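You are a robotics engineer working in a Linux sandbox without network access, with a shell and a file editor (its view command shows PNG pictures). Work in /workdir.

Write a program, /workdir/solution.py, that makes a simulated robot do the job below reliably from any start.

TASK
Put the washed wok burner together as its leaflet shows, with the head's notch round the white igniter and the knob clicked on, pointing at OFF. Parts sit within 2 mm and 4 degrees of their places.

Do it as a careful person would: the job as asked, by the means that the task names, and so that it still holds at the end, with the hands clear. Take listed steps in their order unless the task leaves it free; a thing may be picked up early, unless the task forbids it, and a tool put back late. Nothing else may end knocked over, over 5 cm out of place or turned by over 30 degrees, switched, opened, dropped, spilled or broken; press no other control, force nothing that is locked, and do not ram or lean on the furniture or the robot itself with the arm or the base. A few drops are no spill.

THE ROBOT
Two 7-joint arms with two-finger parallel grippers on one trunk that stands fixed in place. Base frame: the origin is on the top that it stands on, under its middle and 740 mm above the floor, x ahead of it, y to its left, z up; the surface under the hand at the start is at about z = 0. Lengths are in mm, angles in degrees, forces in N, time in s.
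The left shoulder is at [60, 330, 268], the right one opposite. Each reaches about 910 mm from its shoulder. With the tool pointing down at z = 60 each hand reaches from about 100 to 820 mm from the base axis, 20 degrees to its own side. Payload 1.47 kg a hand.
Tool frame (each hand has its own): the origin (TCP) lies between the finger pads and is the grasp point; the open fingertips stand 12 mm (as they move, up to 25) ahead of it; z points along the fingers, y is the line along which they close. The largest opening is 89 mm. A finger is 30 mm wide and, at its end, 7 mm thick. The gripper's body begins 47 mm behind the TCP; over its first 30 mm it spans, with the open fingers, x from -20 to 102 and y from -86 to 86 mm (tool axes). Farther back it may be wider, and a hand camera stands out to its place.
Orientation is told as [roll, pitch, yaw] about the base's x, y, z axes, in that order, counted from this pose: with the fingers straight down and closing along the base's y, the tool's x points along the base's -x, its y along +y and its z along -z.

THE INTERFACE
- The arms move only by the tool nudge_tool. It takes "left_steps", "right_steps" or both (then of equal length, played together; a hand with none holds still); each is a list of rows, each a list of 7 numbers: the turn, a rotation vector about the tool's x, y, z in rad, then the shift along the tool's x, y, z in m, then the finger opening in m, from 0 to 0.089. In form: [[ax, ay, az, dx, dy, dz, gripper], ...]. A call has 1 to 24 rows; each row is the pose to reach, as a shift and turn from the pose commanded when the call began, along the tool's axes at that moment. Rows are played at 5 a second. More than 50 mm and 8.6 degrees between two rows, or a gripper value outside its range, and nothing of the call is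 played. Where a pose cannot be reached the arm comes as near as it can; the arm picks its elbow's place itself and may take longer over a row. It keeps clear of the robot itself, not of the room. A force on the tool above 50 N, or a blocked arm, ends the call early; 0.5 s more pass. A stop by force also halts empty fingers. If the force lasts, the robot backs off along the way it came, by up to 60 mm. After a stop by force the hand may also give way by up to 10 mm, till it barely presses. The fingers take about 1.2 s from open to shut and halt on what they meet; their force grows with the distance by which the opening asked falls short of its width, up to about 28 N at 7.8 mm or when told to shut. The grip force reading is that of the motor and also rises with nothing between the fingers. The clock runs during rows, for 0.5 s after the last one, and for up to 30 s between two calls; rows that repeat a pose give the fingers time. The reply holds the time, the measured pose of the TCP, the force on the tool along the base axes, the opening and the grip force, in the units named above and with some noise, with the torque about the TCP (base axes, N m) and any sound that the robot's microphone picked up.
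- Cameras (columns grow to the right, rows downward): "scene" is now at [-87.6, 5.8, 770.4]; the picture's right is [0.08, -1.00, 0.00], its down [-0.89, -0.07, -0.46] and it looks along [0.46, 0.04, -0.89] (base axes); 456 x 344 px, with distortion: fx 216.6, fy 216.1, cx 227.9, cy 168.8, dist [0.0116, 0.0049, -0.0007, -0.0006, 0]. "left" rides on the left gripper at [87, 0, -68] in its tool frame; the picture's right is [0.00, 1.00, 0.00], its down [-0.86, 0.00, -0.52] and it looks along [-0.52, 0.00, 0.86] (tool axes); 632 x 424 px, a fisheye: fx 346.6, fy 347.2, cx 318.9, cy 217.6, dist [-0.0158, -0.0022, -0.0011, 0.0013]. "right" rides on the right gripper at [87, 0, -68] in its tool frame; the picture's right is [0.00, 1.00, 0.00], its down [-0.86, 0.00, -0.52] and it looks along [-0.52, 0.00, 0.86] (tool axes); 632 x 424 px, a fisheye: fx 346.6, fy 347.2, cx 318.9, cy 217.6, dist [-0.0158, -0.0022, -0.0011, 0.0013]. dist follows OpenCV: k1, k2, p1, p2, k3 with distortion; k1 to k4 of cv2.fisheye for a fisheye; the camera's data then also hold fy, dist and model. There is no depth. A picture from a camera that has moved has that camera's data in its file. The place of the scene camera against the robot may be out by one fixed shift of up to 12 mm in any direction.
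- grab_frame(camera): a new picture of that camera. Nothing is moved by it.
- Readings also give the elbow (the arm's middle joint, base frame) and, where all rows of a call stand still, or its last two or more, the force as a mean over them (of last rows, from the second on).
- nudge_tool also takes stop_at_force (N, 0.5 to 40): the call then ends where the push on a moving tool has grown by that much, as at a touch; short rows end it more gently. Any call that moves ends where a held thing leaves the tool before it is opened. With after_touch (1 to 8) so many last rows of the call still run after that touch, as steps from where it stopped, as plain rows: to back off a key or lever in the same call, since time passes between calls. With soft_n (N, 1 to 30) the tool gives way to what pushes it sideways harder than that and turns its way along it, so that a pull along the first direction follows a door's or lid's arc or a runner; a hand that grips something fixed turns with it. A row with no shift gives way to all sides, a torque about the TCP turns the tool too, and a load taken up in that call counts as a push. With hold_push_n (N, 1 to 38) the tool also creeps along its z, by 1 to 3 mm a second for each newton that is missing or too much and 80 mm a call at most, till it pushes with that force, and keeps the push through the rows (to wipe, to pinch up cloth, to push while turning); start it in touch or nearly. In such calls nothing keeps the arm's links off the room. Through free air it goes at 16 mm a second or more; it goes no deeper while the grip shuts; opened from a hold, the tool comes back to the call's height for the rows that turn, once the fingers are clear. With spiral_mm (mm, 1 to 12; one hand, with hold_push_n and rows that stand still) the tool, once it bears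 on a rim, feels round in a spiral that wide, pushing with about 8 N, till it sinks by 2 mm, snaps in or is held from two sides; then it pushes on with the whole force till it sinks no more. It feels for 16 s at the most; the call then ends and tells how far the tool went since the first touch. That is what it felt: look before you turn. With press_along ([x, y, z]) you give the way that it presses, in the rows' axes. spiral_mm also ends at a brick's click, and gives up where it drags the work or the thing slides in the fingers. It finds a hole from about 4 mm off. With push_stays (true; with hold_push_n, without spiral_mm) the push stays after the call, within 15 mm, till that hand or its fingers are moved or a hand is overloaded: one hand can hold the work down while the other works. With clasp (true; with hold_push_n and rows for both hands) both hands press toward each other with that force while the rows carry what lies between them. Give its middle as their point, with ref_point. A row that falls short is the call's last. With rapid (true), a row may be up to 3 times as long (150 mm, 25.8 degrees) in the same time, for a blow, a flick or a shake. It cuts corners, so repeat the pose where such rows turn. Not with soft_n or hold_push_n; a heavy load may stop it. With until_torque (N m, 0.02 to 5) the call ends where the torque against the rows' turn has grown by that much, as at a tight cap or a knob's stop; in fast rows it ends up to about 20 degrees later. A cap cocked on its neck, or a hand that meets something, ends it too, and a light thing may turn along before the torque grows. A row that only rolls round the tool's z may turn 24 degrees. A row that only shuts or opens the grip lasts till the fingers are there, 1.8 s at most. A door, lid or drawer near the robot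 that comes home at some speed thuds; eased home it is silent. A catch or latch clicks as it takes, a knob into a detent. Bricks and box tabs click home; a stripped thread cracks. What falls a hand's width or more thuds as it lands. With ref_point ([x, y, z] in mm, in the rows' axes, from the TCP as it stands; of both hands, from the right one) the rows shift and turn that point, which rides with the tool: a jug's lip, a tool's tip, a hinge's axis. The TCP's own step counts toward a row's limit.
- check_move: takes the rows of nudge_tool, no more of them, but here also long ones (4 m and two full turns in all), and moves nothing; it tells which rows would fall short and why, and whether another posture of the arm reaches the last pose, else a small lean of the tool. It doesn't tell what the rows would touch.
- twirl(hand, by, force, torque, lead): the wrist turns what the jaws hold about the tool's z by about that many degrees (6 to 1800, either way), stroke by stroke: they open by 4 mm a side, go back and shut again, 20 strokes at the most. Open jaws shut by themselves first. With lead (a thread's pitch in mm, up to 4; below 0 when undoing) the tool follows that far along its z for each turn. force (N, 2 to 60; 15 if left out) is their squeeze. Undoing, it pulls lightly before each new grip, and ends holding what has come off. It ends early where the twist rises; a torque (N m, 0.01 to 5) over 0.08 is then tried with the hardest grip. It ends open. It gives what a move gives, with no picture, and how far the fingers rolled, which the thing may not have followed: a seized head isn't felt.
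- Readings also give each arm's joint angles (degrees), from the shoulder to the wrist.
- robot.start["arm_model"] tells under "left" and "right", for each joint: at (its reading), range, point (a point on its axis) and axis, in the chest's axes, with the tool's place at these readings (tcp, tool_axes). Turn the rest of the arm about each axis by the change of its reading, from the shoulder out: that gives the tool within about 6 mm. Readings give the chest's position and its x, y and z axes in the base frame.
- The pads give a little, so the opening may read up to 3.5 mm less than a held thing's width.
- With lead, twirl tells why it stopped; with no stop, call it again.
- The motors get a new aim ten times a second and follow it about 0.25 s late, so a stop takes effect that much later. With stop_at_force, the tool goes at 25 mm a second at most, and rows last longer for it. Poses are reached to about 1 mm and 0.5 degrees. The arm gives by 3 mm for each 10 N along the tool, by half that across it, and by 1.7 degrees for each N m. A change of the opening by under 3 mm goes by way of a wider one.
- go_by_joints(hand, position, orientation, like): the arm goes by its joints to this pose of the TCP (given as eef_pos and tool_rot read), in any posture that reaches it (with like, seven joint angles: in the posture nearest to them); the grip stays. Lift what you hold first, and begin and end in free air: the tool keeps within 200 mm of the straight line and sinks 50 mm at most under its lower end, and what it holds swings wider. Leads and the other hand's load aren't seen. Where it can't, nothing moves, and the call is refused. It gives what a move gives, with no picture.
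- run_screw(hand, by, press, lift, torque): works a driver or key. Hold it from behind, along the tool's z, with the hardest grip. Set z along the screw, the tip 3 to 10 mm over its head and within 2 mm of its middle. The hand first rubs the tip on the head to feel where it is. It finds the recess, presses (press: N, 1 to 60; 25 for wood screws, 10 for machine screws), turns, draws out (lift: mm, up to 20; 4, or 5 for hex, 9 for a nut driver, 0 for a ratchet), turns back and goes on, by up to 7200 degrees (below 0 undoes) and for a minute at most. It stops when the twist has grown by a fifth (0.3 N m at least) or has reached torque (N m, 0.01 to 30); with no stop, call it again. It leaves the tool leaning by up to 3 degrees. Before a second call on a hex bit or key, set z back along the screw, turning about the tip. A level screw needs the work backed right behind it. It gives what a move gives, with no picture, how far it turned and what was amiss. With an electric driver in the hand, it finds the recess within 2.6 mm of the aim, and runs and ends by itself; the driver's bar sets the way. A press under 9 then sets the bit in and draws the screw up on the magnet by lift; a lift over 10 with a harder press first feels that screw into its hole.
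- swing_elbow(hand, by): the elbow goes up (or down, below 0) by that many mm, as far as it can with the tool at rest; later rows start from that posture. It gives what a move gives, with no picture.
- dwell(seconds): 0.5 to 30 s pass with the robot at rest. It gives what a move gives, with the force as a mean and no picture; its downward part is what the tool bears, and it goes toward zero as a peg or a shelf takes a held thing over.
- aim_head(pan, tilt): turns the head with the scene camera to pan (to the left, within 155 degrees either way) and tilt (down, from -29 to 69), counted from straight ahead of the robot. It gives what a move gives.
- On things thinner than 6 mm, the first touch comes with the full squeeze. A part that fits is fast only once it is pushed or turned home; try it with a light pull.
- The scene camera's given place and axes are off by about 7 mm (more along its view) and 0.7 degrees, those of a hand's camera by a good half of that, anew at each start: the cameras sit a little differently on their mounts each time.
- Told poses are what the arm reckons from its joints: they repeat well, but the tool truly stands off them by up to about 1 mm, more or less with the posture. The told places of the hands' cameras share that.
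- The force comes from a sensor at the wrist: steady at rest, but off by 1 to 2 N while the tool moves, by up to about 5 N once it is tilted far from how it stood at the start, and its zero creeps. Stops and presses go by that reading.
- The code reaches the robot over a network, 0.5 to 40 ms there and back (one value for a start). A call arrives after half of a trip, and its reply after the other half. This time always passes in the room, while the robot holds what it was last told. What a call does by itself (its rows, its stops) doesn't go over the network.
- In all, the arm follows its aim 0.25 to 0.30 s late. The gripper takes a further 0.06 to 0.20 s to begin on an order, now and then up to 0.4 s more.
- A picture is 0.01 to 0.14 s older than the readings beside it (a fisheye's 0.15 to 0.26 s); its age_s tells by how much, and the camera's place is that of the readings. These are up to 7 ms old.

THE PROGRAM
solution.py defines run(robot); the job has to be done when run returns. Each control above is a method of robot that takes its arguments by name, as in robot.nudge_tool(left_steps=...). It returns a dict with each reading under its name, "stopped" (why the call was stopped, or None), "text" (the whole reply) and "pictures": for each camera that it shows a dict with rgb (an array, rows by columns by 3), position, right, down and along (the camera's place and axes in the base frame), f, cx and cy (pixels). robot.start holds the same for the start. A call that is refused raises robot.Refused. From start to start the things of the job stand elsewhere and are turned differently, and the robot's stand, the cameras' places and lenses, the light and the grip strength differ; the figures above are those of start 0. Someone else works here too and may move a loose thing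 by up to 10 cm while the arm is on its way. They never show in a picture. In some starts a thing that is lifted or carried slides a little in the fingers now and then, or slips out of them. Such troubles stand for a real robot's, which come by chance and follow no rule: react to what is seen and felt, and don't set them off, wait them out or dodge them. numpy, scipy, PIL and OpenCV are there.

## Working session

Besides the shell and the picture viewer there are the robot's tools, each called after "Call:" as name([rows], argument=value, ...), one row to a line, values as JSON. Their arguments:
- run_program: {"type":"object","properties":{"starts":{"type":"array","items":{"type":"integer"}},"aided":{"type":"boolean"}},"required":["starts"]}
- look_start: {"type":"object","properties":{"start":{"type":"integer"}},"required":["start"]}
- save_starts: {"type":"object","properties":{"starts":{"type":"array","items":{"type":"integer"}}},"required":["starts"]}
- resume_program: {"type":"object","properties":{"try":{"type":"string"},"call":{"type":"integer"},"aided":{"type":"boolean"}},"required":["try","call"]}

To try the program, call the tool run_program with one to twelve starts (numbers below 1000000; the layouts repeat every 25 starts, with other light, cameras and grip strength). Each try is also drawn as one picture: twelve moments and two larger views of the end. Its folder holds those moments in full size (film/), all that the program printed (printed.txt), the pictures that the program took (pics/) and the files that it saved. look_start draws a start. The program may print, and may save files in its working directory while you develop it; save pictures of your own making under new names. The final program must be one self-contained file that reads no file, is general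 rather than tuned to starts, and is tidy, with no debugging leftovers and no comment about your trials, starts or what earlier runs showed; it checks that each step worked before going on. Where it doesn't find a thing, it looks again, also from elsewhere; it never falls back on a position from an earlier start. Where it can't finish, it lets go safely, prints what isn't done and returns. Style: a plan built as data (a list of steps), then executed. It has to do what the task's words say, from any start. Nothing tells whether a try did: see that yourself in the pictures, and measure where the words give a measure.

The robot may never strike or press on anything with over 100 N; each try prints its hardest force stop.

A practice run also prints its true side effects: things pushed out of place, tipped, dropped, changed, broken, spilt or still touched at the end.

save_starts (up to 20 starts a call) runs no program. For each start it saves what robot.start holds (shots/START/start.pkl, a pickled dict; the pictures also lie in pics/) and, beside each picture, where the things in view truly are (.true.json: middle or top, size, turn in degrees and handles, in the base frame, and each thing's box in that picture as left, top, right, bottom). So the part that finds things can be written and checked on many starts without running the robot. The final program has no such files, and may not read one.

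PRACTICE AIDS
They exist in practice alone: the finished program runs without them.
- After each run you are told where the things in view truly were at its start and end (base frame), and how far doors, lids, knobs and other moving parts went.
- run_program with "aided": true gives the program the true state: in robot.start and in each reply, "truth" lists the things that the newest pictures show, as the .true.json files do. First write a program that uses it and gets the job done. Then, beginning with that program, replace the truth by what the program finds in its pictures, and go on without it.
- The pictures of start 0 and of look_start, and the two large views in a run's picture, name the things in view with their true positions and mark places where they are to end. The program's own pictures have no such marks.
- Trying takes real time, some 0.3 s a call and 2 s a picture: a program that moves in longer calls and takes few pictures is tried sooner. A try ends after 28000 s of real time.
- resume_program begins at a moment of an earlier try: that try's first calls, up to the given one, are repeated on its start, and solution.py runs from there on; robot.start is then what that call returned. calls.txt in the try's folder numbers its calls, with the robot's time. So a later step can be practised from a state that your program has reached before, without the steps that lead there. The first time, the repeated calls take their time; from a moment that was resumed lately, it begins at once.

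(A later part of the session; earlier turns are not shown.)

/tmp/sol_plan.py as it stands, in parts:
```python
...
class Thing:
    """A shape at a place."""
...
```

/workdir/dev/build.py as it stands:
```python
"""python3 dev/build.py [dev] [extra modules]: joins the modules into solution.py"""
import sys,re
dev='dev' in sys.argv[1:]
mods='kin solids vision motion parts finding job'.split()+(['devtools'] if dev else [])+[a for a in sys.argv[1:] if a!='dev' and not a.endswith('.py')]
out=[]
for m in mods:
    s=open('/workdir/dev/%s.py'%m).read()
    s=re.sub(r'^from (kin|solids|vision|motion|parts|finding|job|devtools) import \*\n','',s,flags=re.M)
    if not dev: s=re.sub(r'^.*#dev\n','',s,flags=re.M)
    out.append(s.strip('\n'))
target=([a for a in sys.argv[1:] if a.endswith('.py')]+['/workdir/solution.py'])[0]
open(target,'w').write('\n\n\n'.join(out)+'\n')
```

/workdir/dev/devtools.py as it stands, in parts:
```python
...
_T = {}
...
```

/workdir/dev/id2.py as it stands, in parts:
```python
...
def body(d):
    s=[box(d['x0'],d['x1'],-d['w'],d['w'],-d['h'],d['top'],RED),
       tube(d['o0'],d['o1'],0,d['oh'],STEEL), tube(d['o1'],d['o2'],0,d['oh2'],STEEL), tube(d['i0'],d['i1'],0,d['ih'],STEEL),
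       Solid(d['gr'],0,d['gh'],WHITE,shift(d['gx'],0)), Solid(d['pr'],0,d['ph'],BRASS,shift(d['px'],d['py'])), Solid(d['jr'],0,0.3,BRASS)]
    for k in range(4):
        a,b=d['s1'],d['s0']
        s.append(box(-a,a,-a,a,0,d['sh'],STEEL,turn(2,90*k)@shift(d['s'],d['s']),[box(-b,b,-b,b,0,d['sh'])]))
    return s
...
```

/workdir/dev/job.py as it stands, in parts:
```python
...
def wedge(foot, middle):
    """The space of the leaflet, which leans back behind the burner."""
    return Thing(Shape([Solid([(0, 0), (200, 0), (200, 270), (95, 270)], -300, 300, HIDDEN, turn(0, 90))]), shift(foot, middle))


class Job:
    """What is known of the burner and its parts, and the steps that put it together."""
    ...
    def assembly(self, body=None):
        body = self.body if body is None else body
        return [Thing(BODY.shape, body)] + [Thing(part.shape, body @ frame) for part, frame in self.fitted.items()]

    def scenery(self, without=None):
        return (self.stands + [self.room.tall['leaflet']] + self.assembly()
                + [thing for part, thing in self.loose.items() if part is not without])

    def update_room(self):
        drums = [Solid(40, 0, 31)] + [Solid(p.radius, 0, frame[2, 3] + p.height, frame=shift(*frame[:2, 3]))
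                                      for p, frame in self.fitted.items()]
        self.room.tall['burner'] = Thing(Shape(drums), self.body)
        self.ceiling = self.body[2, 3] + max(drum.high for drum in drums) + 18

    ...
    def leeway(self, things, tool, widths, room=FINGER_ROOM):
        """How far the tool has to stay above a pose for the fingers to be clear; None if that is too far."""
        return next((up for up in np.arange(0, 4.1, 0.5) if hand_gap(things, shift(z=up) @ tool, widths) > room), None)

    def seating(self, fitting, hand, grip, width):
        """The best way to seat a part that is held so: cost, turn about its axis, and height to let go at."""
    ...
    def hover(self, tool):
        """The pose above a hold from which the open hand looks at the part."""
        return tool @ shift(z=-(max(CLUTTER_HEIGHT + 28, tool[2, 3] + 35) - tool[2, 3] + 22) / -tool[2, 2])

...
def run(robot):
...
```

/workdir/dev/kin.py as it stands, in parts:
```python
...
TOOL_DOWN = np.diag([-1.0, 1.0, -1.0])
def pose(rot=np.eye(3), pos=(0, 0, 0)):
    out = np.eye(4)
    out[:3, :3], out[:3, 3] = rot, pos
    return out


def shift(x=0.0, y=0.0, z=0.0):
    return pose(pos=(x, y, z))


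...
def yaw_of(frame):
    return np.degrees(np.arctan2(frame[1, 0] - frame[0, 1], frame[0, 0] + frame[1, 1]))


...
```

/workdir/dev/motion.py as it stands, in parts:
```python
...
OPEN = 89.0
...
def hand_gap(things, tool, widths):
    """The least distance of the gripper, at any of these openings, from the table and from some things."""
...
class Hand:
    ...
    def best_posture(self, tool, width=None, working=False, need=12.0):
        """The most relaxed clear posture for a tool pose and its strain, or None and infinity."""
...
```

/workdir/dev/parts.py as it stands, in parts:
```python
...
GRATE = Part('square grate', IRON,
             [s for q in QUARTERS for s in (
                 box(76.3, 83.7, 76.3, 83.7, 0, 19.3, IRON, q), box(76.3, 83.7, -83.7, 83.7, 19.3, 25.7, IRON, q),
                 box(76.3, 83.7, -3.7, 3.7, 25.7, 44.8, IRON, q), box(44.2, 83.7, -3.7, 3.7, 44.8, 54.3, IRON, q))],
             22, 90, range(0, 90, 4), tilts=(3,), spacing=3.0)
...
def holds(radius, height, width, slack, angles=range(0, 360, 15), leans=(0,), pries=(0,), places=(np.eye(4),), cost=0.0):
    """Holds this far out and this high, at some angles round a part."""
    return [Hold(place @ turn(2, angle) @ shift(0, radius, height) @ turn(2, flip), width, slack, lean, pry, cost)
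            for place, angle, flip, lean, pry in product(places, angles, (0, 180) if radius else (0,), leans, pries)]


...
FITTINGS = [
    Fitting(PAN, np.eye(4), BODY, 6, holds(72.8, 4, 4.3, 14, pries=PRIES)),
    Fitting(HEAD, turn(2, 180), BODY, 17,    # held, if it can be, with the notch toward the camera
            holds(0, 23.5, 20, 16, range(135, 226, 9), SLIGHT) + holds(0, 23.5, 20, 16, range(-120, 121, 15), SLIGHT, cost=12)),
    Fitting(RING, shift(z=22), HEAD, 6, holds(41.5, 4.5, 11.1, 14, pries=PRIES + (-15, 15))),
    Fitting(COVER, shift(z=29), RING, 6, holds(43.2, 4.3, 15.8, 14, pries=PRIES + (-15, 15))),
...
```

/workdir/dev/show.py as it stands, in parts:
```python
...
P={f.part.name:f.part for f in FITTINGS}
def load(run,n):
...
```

Call:
run_program(starts=[5,6,10,11,12,13,18,19,26,28,32,33], aided=true)

```text
start 5: the program ran to its end; ended at 512 s after 357 calls; force stops 0; side effects: none; picture: runs/016_start5/film.png
truly, at the start (base frame, mm): wok burner body middle [345.0, 92.0, 44.0], turned -91.0 degrees; drip pan middle [442.0, -137.0, 17.0], turned -90.0 degrees; burner head middle [196.0, -122.0, 22.0], turned -110.0 degrees; large brass flame ring middle [262.0, 559.0, 16.0], turned -54.0 degrees; black ring cover middle [204.0, 299.0, 13.0], turned 82.0 degrees; small brass flame crown middle [250.0, 423.0, 17.0], turned -176.0 degrees; small black burner cap middle [348.0, 274.0, 14.0], turned 66.0 degrees; square iron grate middle [496.0, 484.0, 32.0], turned 107.0 degrees; iron wok ring middle [439.0, -407.0, 23.0], turned 147.0 degrees; gas knob middle [247.0, -247.0, 23.0], turned 175.0 degrees; grate board middle [372.0, 405.0, 5.0], turned -90.0 degrees; burner board middle [372.0, -225.0,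 5.0], turned -90.0 degrees; wok burner leaflet middle [646.0, 54.0, 133.0], turned -91.0 degrees
truly, at the end (base frame, mm): wok burner body middle [345.0, 92.0, 44.0], turned -91.0 degrees; drip pan middle [362.0, 92.0, 63.0], turned -105.0 degrees; burner head middle [363.0, 92.0, 72.0], turned -91.0 degrees; large brass flame ring middle [363.0, 92.0, 84.0], turned -160.0 degrees; black ring cover middle [363.0, 93.0, 89.0], turned -176.0 degrees; small black burner cap middle [364.0, 92.0, 92.0], turned -71.0 degrees; square iron grate middle [363.0, 92.0, 83.0], turned -1.0 degrees; iron wok ring middle [362.0, 93.0, 118.0], turned 179.0 degrees; gas knob middle [238.0, 35.0, 71.0], turned -91.0 degrees

start 6: the program ran to its end; ended at 558 s after 378 calls; force stops 0; side effects: none; picture: runs/016_start6/film.png
truly, at the start (base frame, mm): wok burner body middle [344.0, 44.0, 44.0], turned -88.0 degrees; drip pan middle [362.0, -201.0, 17.0], turned 101.0 degrees; burner head middle [202.0, -149.0, 26.0], turned 91.0 degrees; large brass flame ring middle [198.0, 513.0, 16.0], turned 109.0 degrees; black ring cover middle [227.0, 375.0, 14.0], turned 80.0 degrees; small brass flame crown middle [148.0, 170.0, 8.0], turned 27.0 degrees; small black burner cap middle [386.0, 225.0, 14.0], turned -173.0 degrees; square iron grate middle [489.0, 436.0, 32.0], turned 46.0 degrees; iron wok ring middle [318.0, -454.0, 24.0], turned -110.0 degrees; gas knob middle [219.0, -315.0, 23.0], turned 49.0 degrees; wok burner leaflet middle [640.0, 52.0, 133.0], turned -89.0 degrees; grate board middle [340.0, 365.0, 5.0], turned -97.0 degrees; burner board middle [338.0, -292.0, 5.0], turned -94.0 degrees
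truly, at the end (base frame, mm): wok burner body middle [344.0, 44.0, 44.0], turned -88.0 degrees; drip pan middle [362.0, 44.0, 63.0], turned 72.0 degrees; burner head middle [361.0, 44.0, 72.0], turned -87.0 degrees; large brass flame ring middle [362.0, 44.0, 84.0], turned 25.0 degrees; black ring cover middle [362.0, 45.0, 89.0], turned 23.0 degrees; small black burner cap middle [362.0, 45.0, 92.0], turned -156.0 degrees; square iron grate middle [361.0, 45.0, 83.0], turned 2.0 degrees; iron wok ring middle [361.0, 45.0, 118.0], turned 3.0 degrees; gas knob middle [241.0, -20.0, 71.0], turned -88.0 degrees
brass flame ring: it slipped out of the fingers
gas knob: the fingers missed the gas knob

start 10: the program ran to its end; ended at 542 s after 362 calls; force stops 0; side effects: none; picture: runs/016_start10/film.png
truly, at the start (base frame, mm): wok burner body middle [364.0, 44.0, 44.0], turned -88.0 degrees; drip pan middle [412.0, -237.0, 17.0], turned -98.0 degrees; burner head middle [211.0, -172.0, 26.0], turned 158.0 degrees; large brass flame ring middle [245.0, 546.0, 13.0], turned -102.0 degrees; black ring cover middle [293.0, 394.0, 14.0], turned 163.0 degrees; small brass flame crown middle [244.0, 231.0, 17.0], turned 147.0 degrees; small black burner cap middle [490.0, 278.0, 14.0], turned -156.0 degrees; square iron grate middle [493.0, 471.0, 32.0], turned -144.0 degrees; iron wok ring middle [351.0, -414.0, 24.0], turned -121.0 degrees; gas knob middle [221.0, -396.0, 23.0], turned -63.0 degrees; wok burner leaflet middle [645.0, 85.0, 133.0], turned -89.0 degrees; burner board middle [331.0, -315.0, 5.0], turned -98.0 degrees; grate board middle [352.0, 359.0, 5.0], turned -87.0 degrees
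truly, at the end (base frame, mm): wok burner body middle [364.0, 44.0, 44.0], turned -88.0 degrees; drip pan middle [383.0, 45.0, 63.0], turned -156.0 degrees; burner head middle [382.0, 45.0, 72.0], turned -89.0 degrees; large brass flame ring middle [383.0, 45.0, 84.0], turned 49.0 degrees; black ring cover middle [383.0, 45.0, 89.0], turned -135.0 degrees; small black burner cap middle [383.0, 45.0, 92.0], turned -155.0 degrees; square iron grate middle [383.0, 45.0, 83.0], turned -178.0 degrees; iron wok ring middle [383.0, 46.0, 118.0], turned 2.0 degrees; gas knob middle [261.0, -20.0, 71.0], turned -88.0 degrees
wok ring: it slipped out of the fingers

start 11: the program ran to its end; ended at 513 s after 347 calls; force stops 0; side effects: none; picture: runs/016_start11/film.png
truly, at the start (base frame, mm): wok burner body middle [310.0, 81.0, 44.0], turned -92.0 degrees; drip pan middle [417.0, -143.0, 17.0], turned -86.0 degrees; burner head middle [220.0, -190.0, 26.0], turned 90.0 degrees; large brass flame ring middle [214.0, 531.0, 16.0], turned 19.0 degrees; black ring cover middle [212.0, 359.0, 14.0], turned 16.0 degrees; small brass flame crown middle [194.0, 245.0, 13.0], turned -110.0 degrees; small black burner cap middle [382.0, 266.0, 14.0], turned 47.0 degrees; square iron grate middle [497.0, 534.0, 32.0], turned 85.0 degrees; iron wok ring middle [474.0, -395.0, 22.0], turned 15.0 degrees; gas knob middle [300.0, -311.0, 23.0], turned -159.0 degrees; burner board middle [353.0, -235.0, 5.0], turned -86.0 degrees; wok burner leaflet middle [637.0, 110.0, 133.0], turned -90.0 degrees; grate board middle [359.0, 425.0, 5.0], turned -89.0 degrees
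truly, at the end (base frame, mm): wok burner body middle [310.0, 81.0, 44.0], turned -92.0 degrees; drip pan middle [328.0, 81.0, 63.0], turned -120.0 degrees; burner head middle [328.0, 80.0, 72.0], turned -91.0 degrees; large brass flame ring middle [329.0, 81.0, 84.0], turned -28.0 degrees; black ring cover middle [329.0, 81.0, 89.0], turned 75.0 degrees; small black burner cap middle [329.0, 81.0, 92.0], turned 29.0 degrees; square iron grate middle [328.0, 81.0, 83.0], turned 88.0 degrees; iron wok ring middle [329.0, 80.0, 118.0], turned -2.0 degrees; gas knob middle [203.0, 24.0, 71.0], turned -92.0 degrees

start 12: the program ran to its end; ended at 494 s after 337 calls; force stops 0; side effects: none; picture: runs/016_start12/film.png
truly, at the start (base frame, mm): wok burner body middle [331.0, 90.0, 44.0], turned -90.0 degrees; drip pan middle [400.0, -187.0, 17.0], turned -94.0 degrees; burner head middle [238.0, -143.0, 26.0], turned 108.0 degrees; large brass flame ring middle [191.0, 602.0, 12.0], turned 69.0 degrees; black ring cover middle [320.0, 323.0, 14.0], turned 175.0 degrees; small brass flame crown middle [502.0, 200.0, 8.0], turned 95.0 degrees; small black burner cap middle [480.0, 327.0, 14.0], turned -75.0 degrees; square iron grate middle [424.0, 516.0, 32.0], turned -114.0 degrees; iron wok ring middle [401.0, -399.0, 24.0], turned 21.0 degrees; gas knob middle [221.0, -372.0, 23.0], turned 154.0 degrees; burner board middle [324.0, -270.0, 5.0], turned -94.0 degrees; wok burner leaflet middle [643.0, 88.0, 133.0], turned -92.0 degrees; grate board middle [350.0, 418.0, 5.0], turned -87.0 degrees
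truly, at the end (base frame, mm): wok burner body middle [331.0, 90.0, 44.0], turned -90.0 degrees; drip pan middle [349.0, 90.0, 63.0], turned -108.0 degrees; burner head middle [349.0, 90.0, 72.0], turned -91.0 degrees; large brass flame ring middle [349.0, 90.0, 84.0], turned -111.0 degrees; black ring cover middle [349.0, 90.0, 89.0], turned -171.0 degrees; small brass flame crown middle [349.0, 90.0, 85.0], turned -116.0 degrees; small black burner cap middle [350.0, 91.0, 92.0], turned -15.0 degrees; square iron grate middle [349.0, 90.0, 83.0], turned -90.0 degrees; iron wok ring middle [348.0, 90.0, 118.0], turned 180.0 degrees; gas knob middle [226.0, 30.0, 71.0], turned -90.0 degrees

start 13: the program ran to its end; ended at 565 s after 386 calls; force stops 0; side effects: none; picture: runs/016_start13/film.png
truly, at the start (base frame, mm): wok burner body middle [356.0, 50.0, 44.0], turned -92.0 degrees; drip pan middle [429.0, -197.0, 17.0], turned -90.0 degrees; burner head middle [199.0, -235.0, 26.0], turned -103.0 degrees; large brass flame ring middle [288.0, 540.0, 14.0], turned 154.0 degrees; black ring cover middle [221.0, 371.0, 14.0], turned 147.0 degrees; small brass flame crown middle [344.0, 357.0, 17.0], turned -87.0 degrees; small black burner cap middle [432.0, 223.0, 14.0], turned 152.0 degrees; square iron grate middle [526.0, 432.0, 32.0], turned 24.0 degrees; iron wok ring middle [509.0, -404.0, 23.0], turned -58.0 degrees; gas knob middle [211.0, -341.0, 23.0], turned 147.0 degrees; burner board middle [359.0, -286.0, 5.0], turned -90.0 degrees; grate board middle [361.0, 362.0, 5.0], turned -88.0 degrees; wok burner leaflet middle [647.0, 51.0, 133.0], turned -89.0 degrees
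truly, at the end (base frame, mm): wok burner body middle [356.0, 50.0, 44.0], turned -92.0 degrees; drip pan middle [373.0, 50.0, 63.0], turned -123.0 degrees; burner head middle [374.0, 50.0, 72.0], turned -92.0 degrees; large brass flame ring middle [374.0, 49.0, 84.0], turned -165.0 degrees; black ring cover middle [374.0, 50.0, 89.0], turned 101.0 degrees; small black burner cap middle [374.0, 50.0, 92.0], turned -150.0 degrees; square iron grate middle [374.0, 50.0, 83.0], turned -2.0 degrees; iron wok ring middle [373.0, 50.0, 118.0], turned -2.0 degrees; gas knob middle [248.0, -6.0, 71.0], turned -92.0 degrees
brass flame ring: the brass flame ring cannot go on as it is held
brass flame ring: the brass flame ring cannot go on as it is held

start 18: the program ran to its end; ended at 592 s after 386 calls; force stops 0; side effects: none; picture: runs/016_start18/film.png
truly, at the start (base frame, mm): wok burner body middle [337.0, 139.0, 44.0], turned -88.0 degrees; drip pan middle [437.0, -76.0, 17.0], turned 5.0 degrees; burner head middle [192.0, -105.0, 22.0], turned 64.0 degrees; large brass flame ring middle [231.0, 634.0, 16.0], turned 84.0 degrees; black ring cover middle [224.0, 382.0, 14.0], turned -142.0 degrees; small brass flame crown middle [457.0, 423.0, 17.0], turned -21.0 degrees; small black burner cap middle [414.0, 320.0, 14.0], turned -45.0 degrees; square iron grate middle [393.0, 586.0, 32.0], turned 85.0 degrees; iron wok ring middle [507.0, -251.0, 24.0], turned -103.0 degrees; gas knob middle [304.0, -297.0, 23.0], turned -122.0 degrees; wok burner leaflet middle [644.0, 168.0, 133.0], turned -90.0 degrees; burner board middle [368.0, -172.0, 5.0], turned -91.0 degrees; grate board middle [341.0, 475.0, 5.0], turned -90.0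 degrees
truly, at the end (base frame, mm): wok burner body middle [337.0, 139.0, 44.0], turned -88.0 degrees; drip pan middle [355.0, 140.0, 63.0], turned -24.0 degrees; burner head middle [355.0, 140.0, 72.0], turned -87.0 degrees; large brass flame ring middle [356.0, 141.0, 84.0], turned -93.0 degrees; black ring cover middle [356.0, 140.0, 89.0], turned -155.0 degrees; small brass flame crown middle [356.0, 140.0, 85.0], turned -19.0 degrees; small black burner cap middle [356.0, 140.0, 92.0], turned 17.0 degrees; square iron grate middle [355.0, 140.0, 83.0], turned 93.0 degrees; iron wok ring middle [507.0, -251.0, 24.0], turned -103.0 degrees; gas knob middle [304.0, -297.0, 23.0], turned -122.0 degrees
wok ring: no hand can take the wok ring as it lies
wok ring: no hand can take the wok ring as it lies
wok ring: no hand can take the wok ring as it lies
wok ring: no hand can take the wok ring as it lies
wok ring: no hand can take the wok ring as it lies
wok ring: no hand can take the wok ring as it lies
wok ring: no hand can take the wok ring as it lies
wok ring: no hand can take the wok ring as it lies
wok ring: no hand can take the wok ring as it lies
wok ring: no hand can take the wok ring as it lies
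wok ring: no hand can take the wok ring as it lies
wok ring: no hand can take the wok ring as it lies
Stopped, as the wok ring does not go on. Not done: put on the wok ring; put on the gas knob; take the hands away

start 19: the program ran to its end; ended at 493 s after 342 calls; force stops 0; side effects: none; picture: runs/016_start19/film.png
truly, at the start (base frame, mm): wok burner body middle [332.0, 140.0, 44.0], turned -90.0 degrees; drip pan middle [410.0, -131.0, 17.0], turned -96.0 degrees; burner head middle [210.0, -73.0, 26.0], turned 18.0 degrees; large brass flame ring middle [206.0, 596.0, 14.0], turned 86.0 degrees; black ring cover middle [260.0, 342.0, 14.0], turned 4.0 degrees; small brass flame crown middle [245.0, 484.0, 17.0], turned 33.0 degrees; small black burner cap middle [480.0, 357.0, 14.0], turned 4.0 degrees; square iron grate middle [457.0, 592.0, 32.0], turned -28.0 degrees; iron wok ring middle [479.0, -357.0, 22.0], turned -18.0 degrees; gas knob middle [240.0, -196.0, 23.0], turned 159.0 degrees; burner board middle [331.0, -211.0, 5.0], turned -96.0 degrees; grate board middle [369.0, 455.0, 5.0], turned -91.0 degrees; wok burner leaflet middle [642.0, 140.0, 133.0], turned -90.0 degrees
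truly, at the end (base frame, mm): wok burner body middle [331.0, 140.0, 44.0], turned -90.0 degrees; drip pan middle [349.0, 140.0, 63.0], turned -140.0 degrees; burner head middle [349.0, 140.0, 72.0], turned -89.0 degrees; large brass flame ring middle [348.0, 140.0, 84.0], turned 27.0 degrees; black ring cover middle [348.0, 141.0, 89.0], turned -71.0 degrees; small black burner cap middle [349.0, 140.0, 92.0], turned 48.0 degrees; square iron grate middle [348.0, 140.0, 83.0], turned -90.0 degrees; iron wok ring middle [348.0, 139.0, 118.0], turned 0.0 degrees; gas knob middle [226.0, 80.0, 71.0], turned -89.0 degrees

start 26: the program ran to its end; ended at 765 s after 384 calls; force stops 0; side effects: none; picture: runs/016_start26/film.png
truly, at the start (base frame, mm): wok burner body middle [343.0, 94.0, 44.0], turned -90.0 degrees; drip pan middle [425.0, -137.0, 17.0], turned -88.0 degrees; burner head middle [259.0, -132.0, 26.0], turned 2.0 degrees; large brass flame ring middle [210.0, 532.0, 16.0], turned -19.0 degrees; black ring cover middle [175.0, 367.0, 11.0], turned 93.0 degrees; small brass flame crown middle [468.0, 364.0, 17.0], turned 165.0 degrees; small black burner cap middle [300.0, 312.0, 14.0], turned -7.0 degrees; square iron grate middle [504.0, 519.0, 32.0], turned 165.0 degrees; iron wok ring middle [452.0, -393.0, 24.0], turned -58.0 degrees; gas knob middle [263.0, -219.0, 23.0], turned -152.0 degrees; wok burner leaflet middle [642.0, 90.0, 133.0], turned -90.0 degrees; burner board middle [358.0, -228.0, 5.0], turned -88.0 degrees; grate board middle [367.0, 432.0, 5.0], turned -91.0 degrees
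truly, at the end (base frame, mm): wok burner body middle [343.0, 94.0, 44.0], turned -90.0 degrees; drip pan middle [360.0, 94.0, 63.0], turned -29.0 degrees; burner head middle [360.0, 95.0, 72.0], turned -89.0 degrees; large brass flame ring middle [359.0, 95.0, 84.0], turned -45.0 degrees; black ring cover middle [360.0, 94.0, 89.0], turned 43.0 degrees; small brass flame crown middle [360.0, 95.0, 85.0], turned -150.0 degrees; small black burner cap middle [300.0, 312.0, 14.0], turned -7.0 degrees; square iron grate middle [504.0, 520.0, 32.0], turned 165.0 degrees; iron wok ring middle [452.0, -393.0, 24.0], turned -58.0 degrees; gas knob middle [263.0, -219.0, 23.0], turned -152.0 degrees
drip pan: it slipped out of the fingers
brass flame ring: it slipped out of the fingers
brass flame ring: it slipped out of the fingers
black ring cover: the fingers missed the black ring cover
black ring cover: the fingers missed the black ring cover
black ring cover: it slipped out of the fingers
brass flame crown: no hand can take the brass flame crown as it lies
brass flame crown: no hand can take the brass flame crown as it lies
brass flame crown: no hand can take the brass flame crown as it lies
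brass flame crown: no hand can take the brass flame crown as it lies
brass flame crown: no hand can take the brass flame crown as it lies
brass flame crown: no hand can take the brass flame crown as it lies
brass flame crown: no hand can take the brass flame crown as it lies
brass flame crown: no hand can take the brass flame crown as it lies
brass flame crown: no hand can take the brass flame crown as it lies
brass flame crown: no hand can take the brass flame crown as it lies
brass flame crown: no hand can take the brass flame crown as it lies
Stopped, as the brass flame crown does not go on. Not done: put on the brass flame crown; put on the black burner cap; put on the square grate; put on the wok ring; put on the gas knob; take the hands away

start 28: the program ran to its end; ended at 488 s after 337 calls; force stops 0; side effects: none; picture: runs/016_start28/film.png
truly, at the start (base frame, mm): wok burner body middle [294.0, 33.0, 44.0], turned -86.0 degrees; drip pan middle [376.0, -213.0, 17.0], turned -85.0 degrees; burner head middle [190.0, -186.0, 26.0], turned -94.0 degrees; large brass flame ring middle [198.0, 530.0, 12.0], turned 58.0 degrees; black ring cover middle [216.0, 305.0, 14.0], turned -34.0 degrees; small brass flame crown middle [247.0, 200.0, 17.0], turned 10.0 degrees; small black burner cap middle [339.0, 220.0, 14.0], turned -159.0 degrees; square iron grate middle [479.0, 421.0, 32.0], turned -100.0 degrees; iron wok ring middle [412.0, -424.0, 24.0], turned 117.0 degrees; gas knob middle [255.0, -362.0, 23.0], turned 11.0 degrees; grate board middle [351.0, 341.0, 5.0], turned -89.0 degrees; wok burner leaflet middle [641.0, -1.0, 133.0], turned -88.0 degrees; burner board middle [314.0, -307.0, 5.0], turned -85.0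 degrees
truly, at the end (base frame, mm): wok burner body middle [294.0, 33.0, 44.0], turned -86.0 degrees; drip pan middle [312.0, 34.0, 63.0], turned -112.0 degrees; burner head middle [312.0, 34.0, 72.0], turned -86.0 degrees; large brass flame ring middle [312.0, 33.0, 84.0], turned -28.0 degrees; black ring cover middle [312.0, 33.0, 89.0], turned 45.0 degrees; small brass flame crown middle [312.0, 34.0, 85.0], turned 103.0 degrees; small black burner cap middle [312.0, 34.0, 92.0], turned 69.0 degrees; square iron grate middle [312.0, 33.0, 83.0], turned -176.0 degrees; iron wok ring middle [312.0, 34.0, 118.0], turned 93.0 degrees; gas knob middle [192.0, -34.0, 71.0], turned -86.0 degrees

start 32: the program ran to its end; ended at 567 s after 388 calls; force stops 0; side effects: none; picture: runs/016_start32/film.png
truly, at the start (base frame, mm): wok burner body middle [277.0, -61.0, 44.0], turned -91.0 degrees; drip pan middle [419.0, -317.0, 17.0], turned -99.0 degrees; burner head middle [226.0, -304.0, 26.0], turned 76.0 degrees; large brass flame ring middle [204.0, 387.0, 15.0], turned -31.0 degrees; black ring cover middle [178.0, 249.0, 12.0], turned 178.0 degrees; small brass flame crown middle [165.0, 93.0, 8.0], turned -172.0 degrees; small black burner cap middle [485.0, 185.0, 14.0], turned 130.0 degrees; square iron grate middle [452.0, 406.0, 32.0], turned 165.0 degrees; iron wok ring middle [477.0, -528.0, 24.0], turned 51.0 degrees; gas knob middle [281.0, -512.0, 23.0], turned 98.0 degrees; burner board middle [335.0, -393.0, 5.0], turned -99.0 degrees; grate board middle [356.0, 250.0, 5.0], turned -89.0 degrees; wok burner leaflet middle [642.0, -4.0, 133.0], turned -88.0 degrees
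truly, at the end (base frame, mm): wok burner body middle [277.0, -61.0, 44.0], turned -91.0 degrees; drip pan middle [294.0, -61.0, 63.0], turned -99.0 degrees; burner head middle [295.0, -61.0, 72.0], turned -90.0 degrees; large brass flame ring middle [295.0, -62.0, 84.0], turned 52.0 degrees; black ring cover middle [295.0, -61.0, 89.0], turned 176.0 degrees; small brass flame crown middle [295.0, -61.0, 85.0], turned -114.0 degrees; small black burner cap middle [295.0, -61.0, 92.0], turned 115.0 degrees; square iron grate middle [295.0, -61.0, 83.0], turned 89.0 degrees; iron wok ring middle [295.0, -60.0, 118.0], turned 89.0 degrees; gas knob middle [171.0, -120.0, 71.0], turned -90.0 degrees
drip pan: the fingers met something beside the drip pan
brass flame ring: it slipped out of the fingers
brass flame crown: it slipped out of the fingers

start 33: the program ran to its end; ended at 505 s after 353 calls; force stops 0; side effects: none; picture: runs/016_start33/film.png
truly, at the start (base frame, mm): wok burner body middle [304.0, 31.0, 44.0], turned -92.0 degrees; drip pan middle [442.0, -187.0, 17.0], turned -90.0 degrees; burner head middle [196.0, -182.0, 22.0], turned -149.0 degrees; large brass flame ring middle [218.0, 475.0, 16.0], turned 150.0 degrees; black ring cover middle [213.0, 239.0, 14.0], turned -19.0 degrees; small brass flame crown middle [334.0, 295.0, 17.0], turned -146.0 degrees; small black burner cap middle [397.0, 228.0, 14.0], turned 42.0 degrees; square iron grate middle [449.0, 473.0, 32.0], turned 45.0 degrees; iron wok ring middle [493.0, -370.0, 24.0], turned 130.0 degrees; gas knob middle [312.0, -375.0, 23.0], turned -156.0 degrees; wok burner leaflet middle [651.0, 26.0, 133.0], turned -90.0 degrees; grate board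 middle [350.0, 362.0, 5.0], turned -89.0 degrees; burner board middle [372.0, -275.0, 5.0], turned -90.0 degrees
truly, at the end (base frame, mm): wok burner body middle [304.0, 31.0, 44.0], turned -92.0 degrees; drip pan middle [322.0, 31.0, 63.0], turned -107.0 degrees; burner head middle [322.0, 30.0, 72.0], turned -94.0 degrees; large brass flame ring middle [322.0, 30.0, 84.0], turned -16.0 degrees; black ring cover middle [323.0, 30.0, 89.0], turned -80.0 degrees; small black burner cap middle [322.0, 30.0, 92.0], turned -125.0 degrees; square iron grate middle [321.0, 32.0, 83.0], turned -92.0 degrees; iron wok ring middle [321.0, 32.0, 118.0], turned 88.0 degrees; gas knob middle [197.0, -25.0, 71.0], turned -92.0 degrees
```

```bash
cd /workdir; grep -n -A14 "== wok ring" runs/016_start18/log.txt | head -24 | cut -c1-170; grep room runs/016_start18/log.txt; echo; grep -A30 "== brass flame crown" runs/016_start26/log.txt | head -34 | cut -c1-230; echo; grep -A32 "== brass flame ring" runs/016_start13/log.txt | head -40 | cut -c1-200
```

```text
209:[335 p73] == wok ring 335 476.8
210-[340 p74]   recognise wok ring 1 0.86 at [ 507.4 -251.     9.3] t0.1 y76.2 | ERR [ 0.4 -0.   0.3] yaw -0.8 true tilt 0
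211-[340 p74] TROUBLE no hand can take the wok ring as it lies
212:[341 p74] == wok ring 341 491.0
213-[344 p75]   recognise wok ring 1 0.86 at [ 507.4 -251.3    9.2] t0.2 y76.2 | ERR [ 0.4 -0.3  0.2] yaw -0.8 true tilt 0
214-[344 p75] TROUBLE no hand can take the wok ring as it lies
215:[345 p75] == wok ring 345 500.1
216-[348 p76]   recognise wok ring 1 0.86 at [ 507.3 -251.3    9.2] t0.1 y76.2 | ERR [ 0.3 -0.3  0.2] yaw -0.8 true tilt 0
217-[348 p76] TROUBLE no hand can take the wok ring as it lies
218:[349 p76] == wok ring 349 509.2
219-[352 p77]   recognise wok ring 1 0.86 at [ 507.4 -250.8    9.3] t0.1 y76.2 | ERR [0.4 0.1 0.3] yaw -0.8 true tilt 0
220-[352 p77] TROUBLE no hand can take the wok ring as it lies
221:[353 p77] == wok ring 353 518.5
222-[356 p78]   recognise wok ring 1 0.86 at [ 507.6 -251.     9.2] t0.1 y76.2 | ERR [ 0.6 -0.   0.2] yaw -0.8 true tilt 0
223-[356 p78] TROUBLE no hand can take the wok ring as it lies
224:[357 p78] == wok ring 357 527.6
225-[360 p79]   recognise wok ring 1 0.86 at [ 507.5 -250.9    9.1] t0.1 y76.1 | ERR [0.5 0.  0.1] yaw -0.9 true tilt 0
226-[360 p79] TROUBLE no hand can take the wok ring as it lies
227:[361 p79] == wok ring 361 536.8
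228-[364 p80]   recognise wok ring 1 0.87 at [ 507.5 -250.9    9.1] t0.1 y76.2 | ERR [0.5 0.1 0.1] yaw -0.8 true tilt 0
229-[364 p80] TROUBLE no hand can take the wok ring as it lies
230:[365 p80] == wok ring 365 545.9
231-[368 p81]   recognise wok ring 1 0.87 at [ 507.5 -250.9    9. ] t0.1 y76.2 | ERR [ 0.5  0.1 -0. ] yaw -0.8 true tilt 0
232-[368 p81] TROUBLE no hand can take the wok ring as it lies
[52 p14] room 741.0 545.39

[289 p53] == brass flame crown 289 448.9
[289 p53]   choose left cost 3.0 hold cost 0.0 up 0.0 yaw 135 tilt 0
[293 p54]   recognise brass flame crown 1 0.65 at [469.3 364.1   8.9] t0.4 y-0.0 | ERR [ 1.3  0.1 -0.1] yaw 0.0 true tilt 0
[293 p54]   choose left cost 2.6 hold cost 0.0 up 0.0 yaw 135 tilt 0
[296 p55]   recognise brass flame crown 2 0.66 at [469.3 364.2   9.3] t0.4 y0.0 | ERR [1.3 0.2 0.3] yaw 0.0 true tilt 0
[296 p55]   choose left cost 2.6 hold cost 0.0 up 0.0 yaw 135 tilt 0
[299 p55]   down [-0.16  0.47 -0.63 -0.04 -0.08 -0.1 ]
[300 p55]   gripped 34.0 34
[304 p56]   held 0.79 change [-0.77 -0.31  0.   -0.25  0.37 -0.  ] at [468.6 364.1 112. ] t0.0 y0.0 | ERR [ 0.6  0.1 -0. ] yaw 0.0 true tilt 0
[308 p57]   held 0.8 change [-0.49  0.06  0.18  0.19 -0.16 -0.  ] at [360.6  93.3 101.8] t0.1 y45.3 | ERR [0.6 0.4 0.8] yaw 0.0 true tilt 0
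[308 p57]   burner [0.61 0.82 0.39 0.51 0.63] [ 0.18  1.09  0.2  -0.08 -0.07  0.08] [[1.5, 0.4], [1.4, 0.2], [-0.1, 0.4], [0.8, -0.3]]
[309 p57]   entry [ 0.07 -0.2   0.35  0.14 -0.12  0.08]
[310 p57]   felt [0.93 0.05 0.19 0.  ]
[312 p58]   held 0.58 change [ 0.35  0.06  0.14  0.14 -0.1  -0.  ] at [361.   94.6  77.4] t0.1 y45.3 | ERR [ 1.  -0.4  0.4] yaw 0.0 true tilt 0
[312 p58]   burner [0.49 0.72 0.35 0.63 0.6 ] [ 0.26  1.12  0.29  0.04 -0.14 -0.2 ] [[1.5, 0.5], [1.5, 0.1], [0.0, 0.3], [0.8, -0.1]]
[312 p58]   lowered drop 0.0 True seen [1.24 0.09 0.29 0.  ] [0.3 0.2 1.2]
[316 p59]   held 0.8 change [-0.11 -0.32  0.13 -0.14  0.12 -0.  ] at [360.9  93.8 102. ] t0.1 y45.3 | ERR [ 1.9 -0.2  0. ] yaw 0.0 true tilt 0
[316 p59]   burner [0.58 0.82 0.27 0.56 0.66] [ 0.44  0.89  0.34 -0.05 -0.03  0.13] [[1.6, 0.5], [1.4, 0.3], [-0.1, 0.3], [0.7, -0.1]]
[317 p59]   entry [ 0.15 -0.54  0.13  0.1  -0.09  0.12]
[318 p59]   felt [ 1.46 -0.03  0.14  0.  ]
[320 p60]   held 0.6 change [-0.13  0.25  0.12 -0.06  0.09 -0.  ] at [361.3  94.3  77.4] t0.2 y45.3 | ERR [ 1.3 -0.7  0.4] yaw 0.0 true tilt 0
[320 p60]   burner [0.48 0.76 0.3  0.68 0.62] [ 0.19  0.92  0.24 -0.05 -0.16 -0.16] [[1.6, 0.5], [1.2, 0.3], [-0.1, 0.3], [0.6, -0.1]]
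[320 p60]   lowered drop 0.0 True seen [1.43 0.19 0.25 0.  ] [0.1 0.3 1.1]
[324 p61]   held 0.8 change [ 0.49  0.24 -0.59  0.09 -0.16 -0.  ] at [360.8  94.5 102.1] t0.0 y45.3 | ERR [0.8 0.5 0.1] yaw 0.0 true tilt 0
[324 p61]   burner [0.56 0.83 0.42 0.53 0.68] [ 0.18  1.25  0.03 -0.02  0.03  0.05] [[1.6, 0.5], [1.3, 0.3], [-0.2, 0.3], [0.6, -0.0]]
[325 p61]   entry [ 0.32 -0.71 -0.42  0.15 -0.    0.05]
[326 p61]   felt [ 1.96 10.11  0.15  0.  ]
[328 p62]   held 0.76 change [-0.51 -0.37  0.53  0.35  0.46 -0.  ] at [362.   94.   87.8] t0.6 y45.3 | ERR [1.  0.  0.8] yaw 0.0 true tilt 0
[328 p62]   burner [0.54 0.79 0.25 0.6  0.67] [ 0.2   0.92  0.38 -0.02  0.03 -0.13] [[1.6, 0.5], [1.3, 0.2], [-0.3, 0.3], [0.6, -0.0]]
[328 p62]   lowered drop 0.0 True seen [ 1.86 10.39  0.57  0.  ] [-0.7 -0.2  0.2]
[332 p63]   held 0.8 change [ 0.29 -0.01 -0.6  -0.46 -0.38 -0.  ] at [361.3  94.5 102.4] t0.5 y45.3 | ERR [ 1.3 -0.5  0.4] yaw 0.0 true tilt 0
--
[349 p67] == brass flame crown 349 525.4
[349 p67]   choose right cost 14.0 hold cost 6.0 up 0.5 yaw -105 tilt 25

[124 p29] == brass flame ring 124 198.7
[124 p29]   choose left cost 7.4 hold cost 0.0 up 0.0 yaw -30 tilt 10
[128 p30]   recognise brass flame ring 1 0.82 at [288.  537.8   8. ] t7.3 y-0.4 | ERR [ 0.  -1.4  0.4] yaw 0.0 true tilt 10
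[128 p30]   choose left cost 7.2 hold cost 0.0 up 0.0 yaw -30 tilt 7
[132 p31]   recognise brass flame ring 2 0.77 at [288.  537.9   7.7] t9.0 y-0.8 | ERR [-0.  -1.1  0.1] yaw 0.0 true tilt 10
[132 p31]   choose left cost 7.3 hold cost 0.0 up 0.0 yaw -31 tilt 9
[135 p31]   down [-0.1   0.02  0.43 -0.34  0.07 -0.11]
[136 p31]   gripped 11.2 11.1
[140 p32]   held 0.76 change [ 0.71 -0.12  0.44 -0.78 -0.21  0.  ] at [287.9 538.8 113.7] t9.6 y-0.7 | ERR [ 0.8 -0.1  0.1] yaw 0.0 true tilt 9
[140 p32] TROUBLE the brass flame ring cannot go on as it is held
[146 p32] == brass flame ring 146 235.9
[146 p32]   choose left cost 7.9 hold cost 0.0 up 0.0 yaw -151 tilt 10
[149 p33]   recognise brass flame ring 1 0.8 at [286.4 538.6   7.8] t7.7 y-0.7 | ERR [-0.6 -0.6  0.3] yaw 0.0 true tilt 9
[149 p33]   choose left cost 7.2 hold cost 0.0 up 0.0 yaw -151 tilt 8
[153 p34]   recognise brass flame ring 2 0.8 at [286.5 538.5   7.6] t8.7 y-0.2 | ERR [-0.5 -0.5  0. ] yaw 0.0 true tilt 9
[153 p34]   choose left cost 7.4 hold cost 0.0 up 0.0 yaw -150 tilt 9
[156 p34]   down [-0.41 -0.21 -0.07 -0.06 -0.24 -0.26]
[157 p34]   gripped 10.8 11.1
[161 p35]   held 0.77 change [ 0.11 -1.26  0.54 -1.01 -0.25 -0.  ] at [287.  538.6 113.7] t9.9 y-0.3 | ERR [-0.  -0.3  0.1] yaw 0.0 true tilt 10
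[161 p35] TROUBLE the brass flame ring cannot go on as it is held
[168 p35] == brass flame ring 168 269.1
[168 p35]   choose left cost 8.2 hold cost 0.0 up 0.0 yaw 150 tilt 10
[171 p36]   recognise brass flame ring 1 0.82 at [286.6 538.6   7.6] t9.1 y-0.3 | ERR [-0.4 -1.4  0. ] yaw 0.0 true tilt 9
[171 p36]   choose left cost 7.8 hold cost 0.0 up 0.0 yaw 150 tilt 9
[175 p37]   recognise brass flame ring 2 0.82 at [286.7 538.8   7.7] t9.2 y-0.8 | ERR [-0.3 -1.1  0.2] yaw 0.0 true tilt 9
[175 p37]   choose left cost 7.8 hold cost 0.0 up 0.0 yaw 149 tilt 9
[178 p37]   down [-0.01 -0.04  0.47  0.12 -0.13 -0.1 ]
[179 p37]   gripped 11.2 11.1
[183 p38]   held 0.81 change [-0.1  -0.43  0.06 -0.13  0.17  0.  ] at [286.3 539.6 113.8] t9.4 y-0.7 | ERR [ 0.3 -0.3  0.2] yaw 0.0 true tilt 10
[188 p39]   held 0.79 change [-0.06 -0.39 -4.68 -2.07 -0.41  0.  ] at [373.7  48.8  92.5] t2.1 y42.8 | ERR [ 0.4 -0.1 -0. ] yaw 0.0 true tilt 2
[188 p39]   burner [0.7  0.66 0.28] [-0.    0.14  0.04 -0.13  0.14 -0.01] [[0.1, 0.2], [0.3, -0.2]]
[189 p39]   entry [ 0.73  0.31 -0.62  0.12  0.11  0.07]
[190 p39]   felt [0.27 0.08 0.16 0.  ]
[192 p40]   held 0.75 change [-0.41 -0.04  0.34  0.66 -0.2  -0.  ] at [373.7  49.   77.6] t0.8 y42.8 | ERR [-0.3 -1.1  0.1] yaw 0.0 true tilt 0
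[192 p40]   burner [0.67 0.72 0.22] [-0.06  0.07 -0.04 -0.11  0.21  0.03] [[0.1, 0.3], [0.8, -0.1]]
[192 p40]   lowered drop 0.0 True seen [0.58 0.61 0.76 0.  ] [-0.1  0.2 -1.9]
[198 p41]   burner [0.72 0.73 0.38] [-0.05  0.11 -0.04 -0.11  0.2  -0.01] [[0.1, 0.2], [0.9, -0.1]]
[198 p41]   check 1 0.73 [0.77 0.43 0.17 0.  ] at [374.   48.6  77.4] t0.2 y42.8 | ERR [-0.1 -0.4 -0.1] yaw 0.0 true tilt 0
[198 p41] done: put on the brass flame ring
[198 p41] == black ring cover 198 305.8
```

```bash
cd /workdir; cat > /tmp/oj.py <<'E'
import sys,glob,time,re,os,types
sys.path.insert(0,'/workdir/dev')
from show import *
S.LOG=lambda *a: print(*a)
def offline(run,n):
    v=load(run,n); st=v.st
    job=Job(types.SimpleNamespace(start=pickle.load(open('shots/%d/start.pkl'%(int(run.split('start')[1])%25%20),'rb'))))
    job.body=st['body']; job.room.tall['leaflet']=Thing(wedge(0,0).shape,st['leaflet']); job.room.left_wall=st['wall']
    job.fitted={P[k]:f for k,f in st['fitted'].items()}; job.loose=v.loose; job.update_room(); S._T.update(v.truth)
    for s,h in job.hands.items(): h.mount=st['mounts'][s]
    return job,v
F={f.part.name:f for f in FITTINGS}
E
cat > /tmp/b.py <<'E'
exec(open('/tmp/oj.py').read())
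job,v=offline('016_start18',76); f=F['wok ring']; print(job.fitted[GRATE][:3,3],yaw_of(job.fitted[GRATE]),job.body[:3,3],job.room.tall['leaflet'].frame[:3,3])
fr=job.loose[f.part].frame; things=job.scenery(f.part)
for hand in job.hands.values():
    for hold in f.holds[::3][:8]:
        tool=fr@hold.frame; w=(hold.width,hold.width+hold.slack)
        print(hand.side,round(yaw_of(tool@pose(TOOL_DOWN))),hand.best_posture(tool,w[1],True)[1],hand.best_posture(job.hover(tool),OPEN)[1],job.seating(f,hand,hold.grip,hold.width),job.leeway(things,tool,w),
              [round(hand_gap(job.assembly(),shift(z=d)@job.body@f.seat@hold.grip,(hold.width,hold.width+6)),1) for d in (0,2,4,6)])
E
python3 /tmp/b.py; grep -E "calibrated|check|==" runs/016_start26/log.txt | head -20 | cut -c1-200; grep -A22 "349 p67\] ==" runs/016_start26/log.txt | cut -c1-200
```

```text
[0.12 0.35 0.  ] 90.35265802917866 [355.39 140.07  55.  ] [542.39 140.07   0.  ]
left 104 0.0307672855565445 0.043965117099303744 (inf, None, None) 0.0 [np.float64(-1.1), np.float64(-1.1), np.float64(-1.1), np.float64(-1.1)]
left -76 1.2974594789447966 1.3127162723205439 (inf, None, None) 0.0 [np.float64(-1.1), np.float64(-1.1), np.float64(-1.1), np.float64(-1.1)]
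left 121 inf inf (inf, None, None) 0.0 [np.float64(-3.1), np.float64(-3.1), np.float64(-3.1), np.float64(-3.1)]
left -59 inf inf (inf, None, None) 0.0 [np.float64(-3.1), np.float64(-3.1), np.float64(-3.1), np.float64(-3.1)]
left 138 inf inf (inf, None, None) 0.0 [np.float64(-4.5), np.float64(-4.5), np.float64(-4.5), np.float64(-4.5)]
left -42 inf inf (inf, None, None) 0.0 [np.float64(-4.5), np.float64(-4.5), np.float64(-4.5), np.float64(-4.5)]
left -166 inf inf (inf, None, None) 0.0 [np.float64(-4.4), np.float64(-4.4), np.float64(-4.4), np.float64(-4.4)]
left 14 inf inf (inf, None, None) 0.0 [np.float64(-4.4), np.float64(-4.4), np.float64(-4.4), np.float64(-4.4)]
right 104 0.10317570570650565 0.10315374999172146 (inf, None, None) 0.0 [np.float64(-1.1), np.float64(-1.1), np.float64(-1.1), np.float64(-1.1)]
right -76 0.1609534834842834 0.16093152776949918 (inf, None, None) 0.0 [np.float64(-1.1), np.float64(-1.1), np.float64(-1.1), np.float64(-1.1)]
right 121 0.037055399961815574 0.05836428684295404 (inf, None, None) 0.0 [np.float64(-3.1), np.float64(-3.1), np.float64(-3.1), np.float64(-3.1)]
right -59 0.34727762218403785 0.36858650906517615 (inf, None, None) 0.0 [np.float64(-3.1), np.float64(-3.1), np.float64(-3.1), np.float64(-3.1)]
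right 138 0.021498134925741083 0.7375492354604826 (inf, None, None) 0.0 [np.float64(-4.5), np.float64(-4.5), np.float64(-4.5), np.float64(-4.5)]
right -42 0.6408081402702789 1.385549235460482 (inf, None, None) 0.0 [np.float64(-4.5), np.float64(-4.5), np.float64(-4.5), np.float64(-4.5)]
right -166 0.0034146237315029375 0.021059431526055158 (inf, None, None) 0.0 [np.float64(-4.4), np.float64(-4.4), np.float64(-4.4), np.float64(-4.4)]
right 14 1.5150440765232798 2.1909971055773148 (inf, None, None) 0.0 [np.float64(-4.4), np.float64(-4.4), np.float64(-4.4), np.float64(-4.4)]
[18 p5] calibrated left 0.76 [ 0.4   4.89  1.81 -0.08  0.17 -0.1 ] body [361.71  93.98  54.99] 0.31 0.13
[36 p10] calibrated right 0.72 [-0.82  1.05 -0.4   0.08 -0.05 -0.12] body [359.95  92.6   55.  ] 0.3 0.12
[51 p14] == drip pan 51 82.4
[67 p16] == drip pan 67 121.4
[95 p22]   check 1 0.74 [0.17 0.44 0.1  0.  ] at [360.1  92.5  55.4] t0.2 y60.2 | ERR [ 0.1 -1.5 -0.1] yaw 0.0 true tilt 0
[95 p22] == burner head 95 159.2
[125 p28]   check 1 0.66 [ 0.2  -0.58  0.46  0.06] at [360.2  92.6  54.4] t0.4 y-179.8 | ERR [ 0.  -1.4 -0.6] yaw -0.8 true tilt 0
[128 p29]   check 2 0.62 [ 0.32 -0.11  0.39  0.34] at [360.3  92.6  54.9] t0.3 y-179.4 | ERR [ 0.4 -1.4 -0.1] yaw -0.4 true tilt 0
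[128 p29] == brass flame ring 128 210.2
[143 p31] == brass flame ring 143 235.0
[158 p33] == brass flame ring 158 258.6
[187 p39]   check 1 0.75 [0.82 0.39 0.81 0.  ] at [360.5  93.2  77.4] t0.9 y-30.1 | ERR [ 0.6 -0.7 -0.1] yaw 0.0 true tilt 0
[187 p39] == black ring cover 187 297.0
[207 p41] == black ring cover 207 328.7
[228 p43] == black ring cover 228 361.2
[250 p45] == black ring cover 250 395.0
[289 p53]   check 1 0.74 [1.28 0.5  0.19 0.  ] at [360.9  92.3  84.5] t0.3 y-14.6 | ERR [ 0.9 -1.7  0.5] yaw 0.0 true tilt 0
[289 p53] == brass flame crown 289 448.9
[342 p65]   check 1 0.75 [1.95 0.14 1.06 0.  ] at [361.   94.3  77.1] t1.2 y45.3 | ERR [ 0.9 -0.5  0.1] yaw 0.0 true tilt 0
[345 p66]   check 2 0.71 [2.11 0.36 0.99 0.  ] at [361.   94.5  77.3] t1.1 y45.3 | ERR [ 0.9 -0.4  0.3] yaw 0.0 true tilt 0
[349 p67] == brass flame crown 349 525.4
[349 p67]   choose right cost 14.0 hold cost 6.0 up 0.5 yaw -105 tilt 25
[353 p68]   recognise brass flame crown 1 0.48 at [354.2  94.2  70.3] t0.0 y45.3 | ERR [-5.8 -0.8 -6.7] yaw 0.0 true tilt 0
[353 p68] TROUBLE no hand can take the brass flame crown as it lies
[353 p68] == brass flame crown 353 539.5
[356 p69]   recognise brass flame crown 1 0.6 at [356.9  89.3  70.3] t0.1 y0.0 | ERR [-3.1 -5.7 -6.7] yaw 0.0 true tilt 0
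[356 p69] TROUBLE no hand can take the brass flame crown as it lies
[356 p69] == brass flame crown 356 564.8
[359 p70]   recognise brass flame crown 1 0.56 at [356.6  89.3  70.2] t0.1 y0.0 | ERR [-3.4 -5.7 -6.8] yaw 0.0 true tilt 0
[359 p70] TROUBLE no hand can take the brass flame crown as it lies
[359 p70] == brass flame crown 359 588.5
[362 p71]   recognise brass flame crown 1 0.56 at [356.6  89.8  70.3] t0.1 y0.0 | ERR [-3.3 -5.2 -6.7] yaw 0.0 true tilt 0
[362 p71] TROUBLE no hand can take the brass flame crown as it lies
[362 p71] == brass flame crown 362 610.6
[365 p72]   recognise brass flame crown 1 0.52 at [358.   80.5  60. ] t16.2 y-0.3 | ERR [ -3.3 -12.7 -17.3] yaw 0.0 true tilt 0
[365 p72] TROUBLE no hand can take the brass flame crown as it lies
[365 p72] == brass flame crown 365 631.9
[368 p73]   recognise brass flame crown 1 0.48 at [356.1  89.4  70.1] t0.1 y-0.3 | ERR [-3.9 -5.6 -6.9] yaw 0.0 true tilt 0
[368 p73] TROUBLE no hand can take the brass flame crown as it lies
[368 p73] == brass flame crown 368 652.9
[371 p74]   recognise brass flame crown 1 0.52 at [356.9  89.8  70.3] t0.1 y-0.3 | ERR [-3.1 -5.2 -6.7] yaw 0.0 true tilt 0
[371 p74] TROUBLE no hand can take the brass flame crown as it lies
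[371 p74] == brass flame crown 371 673.7
```

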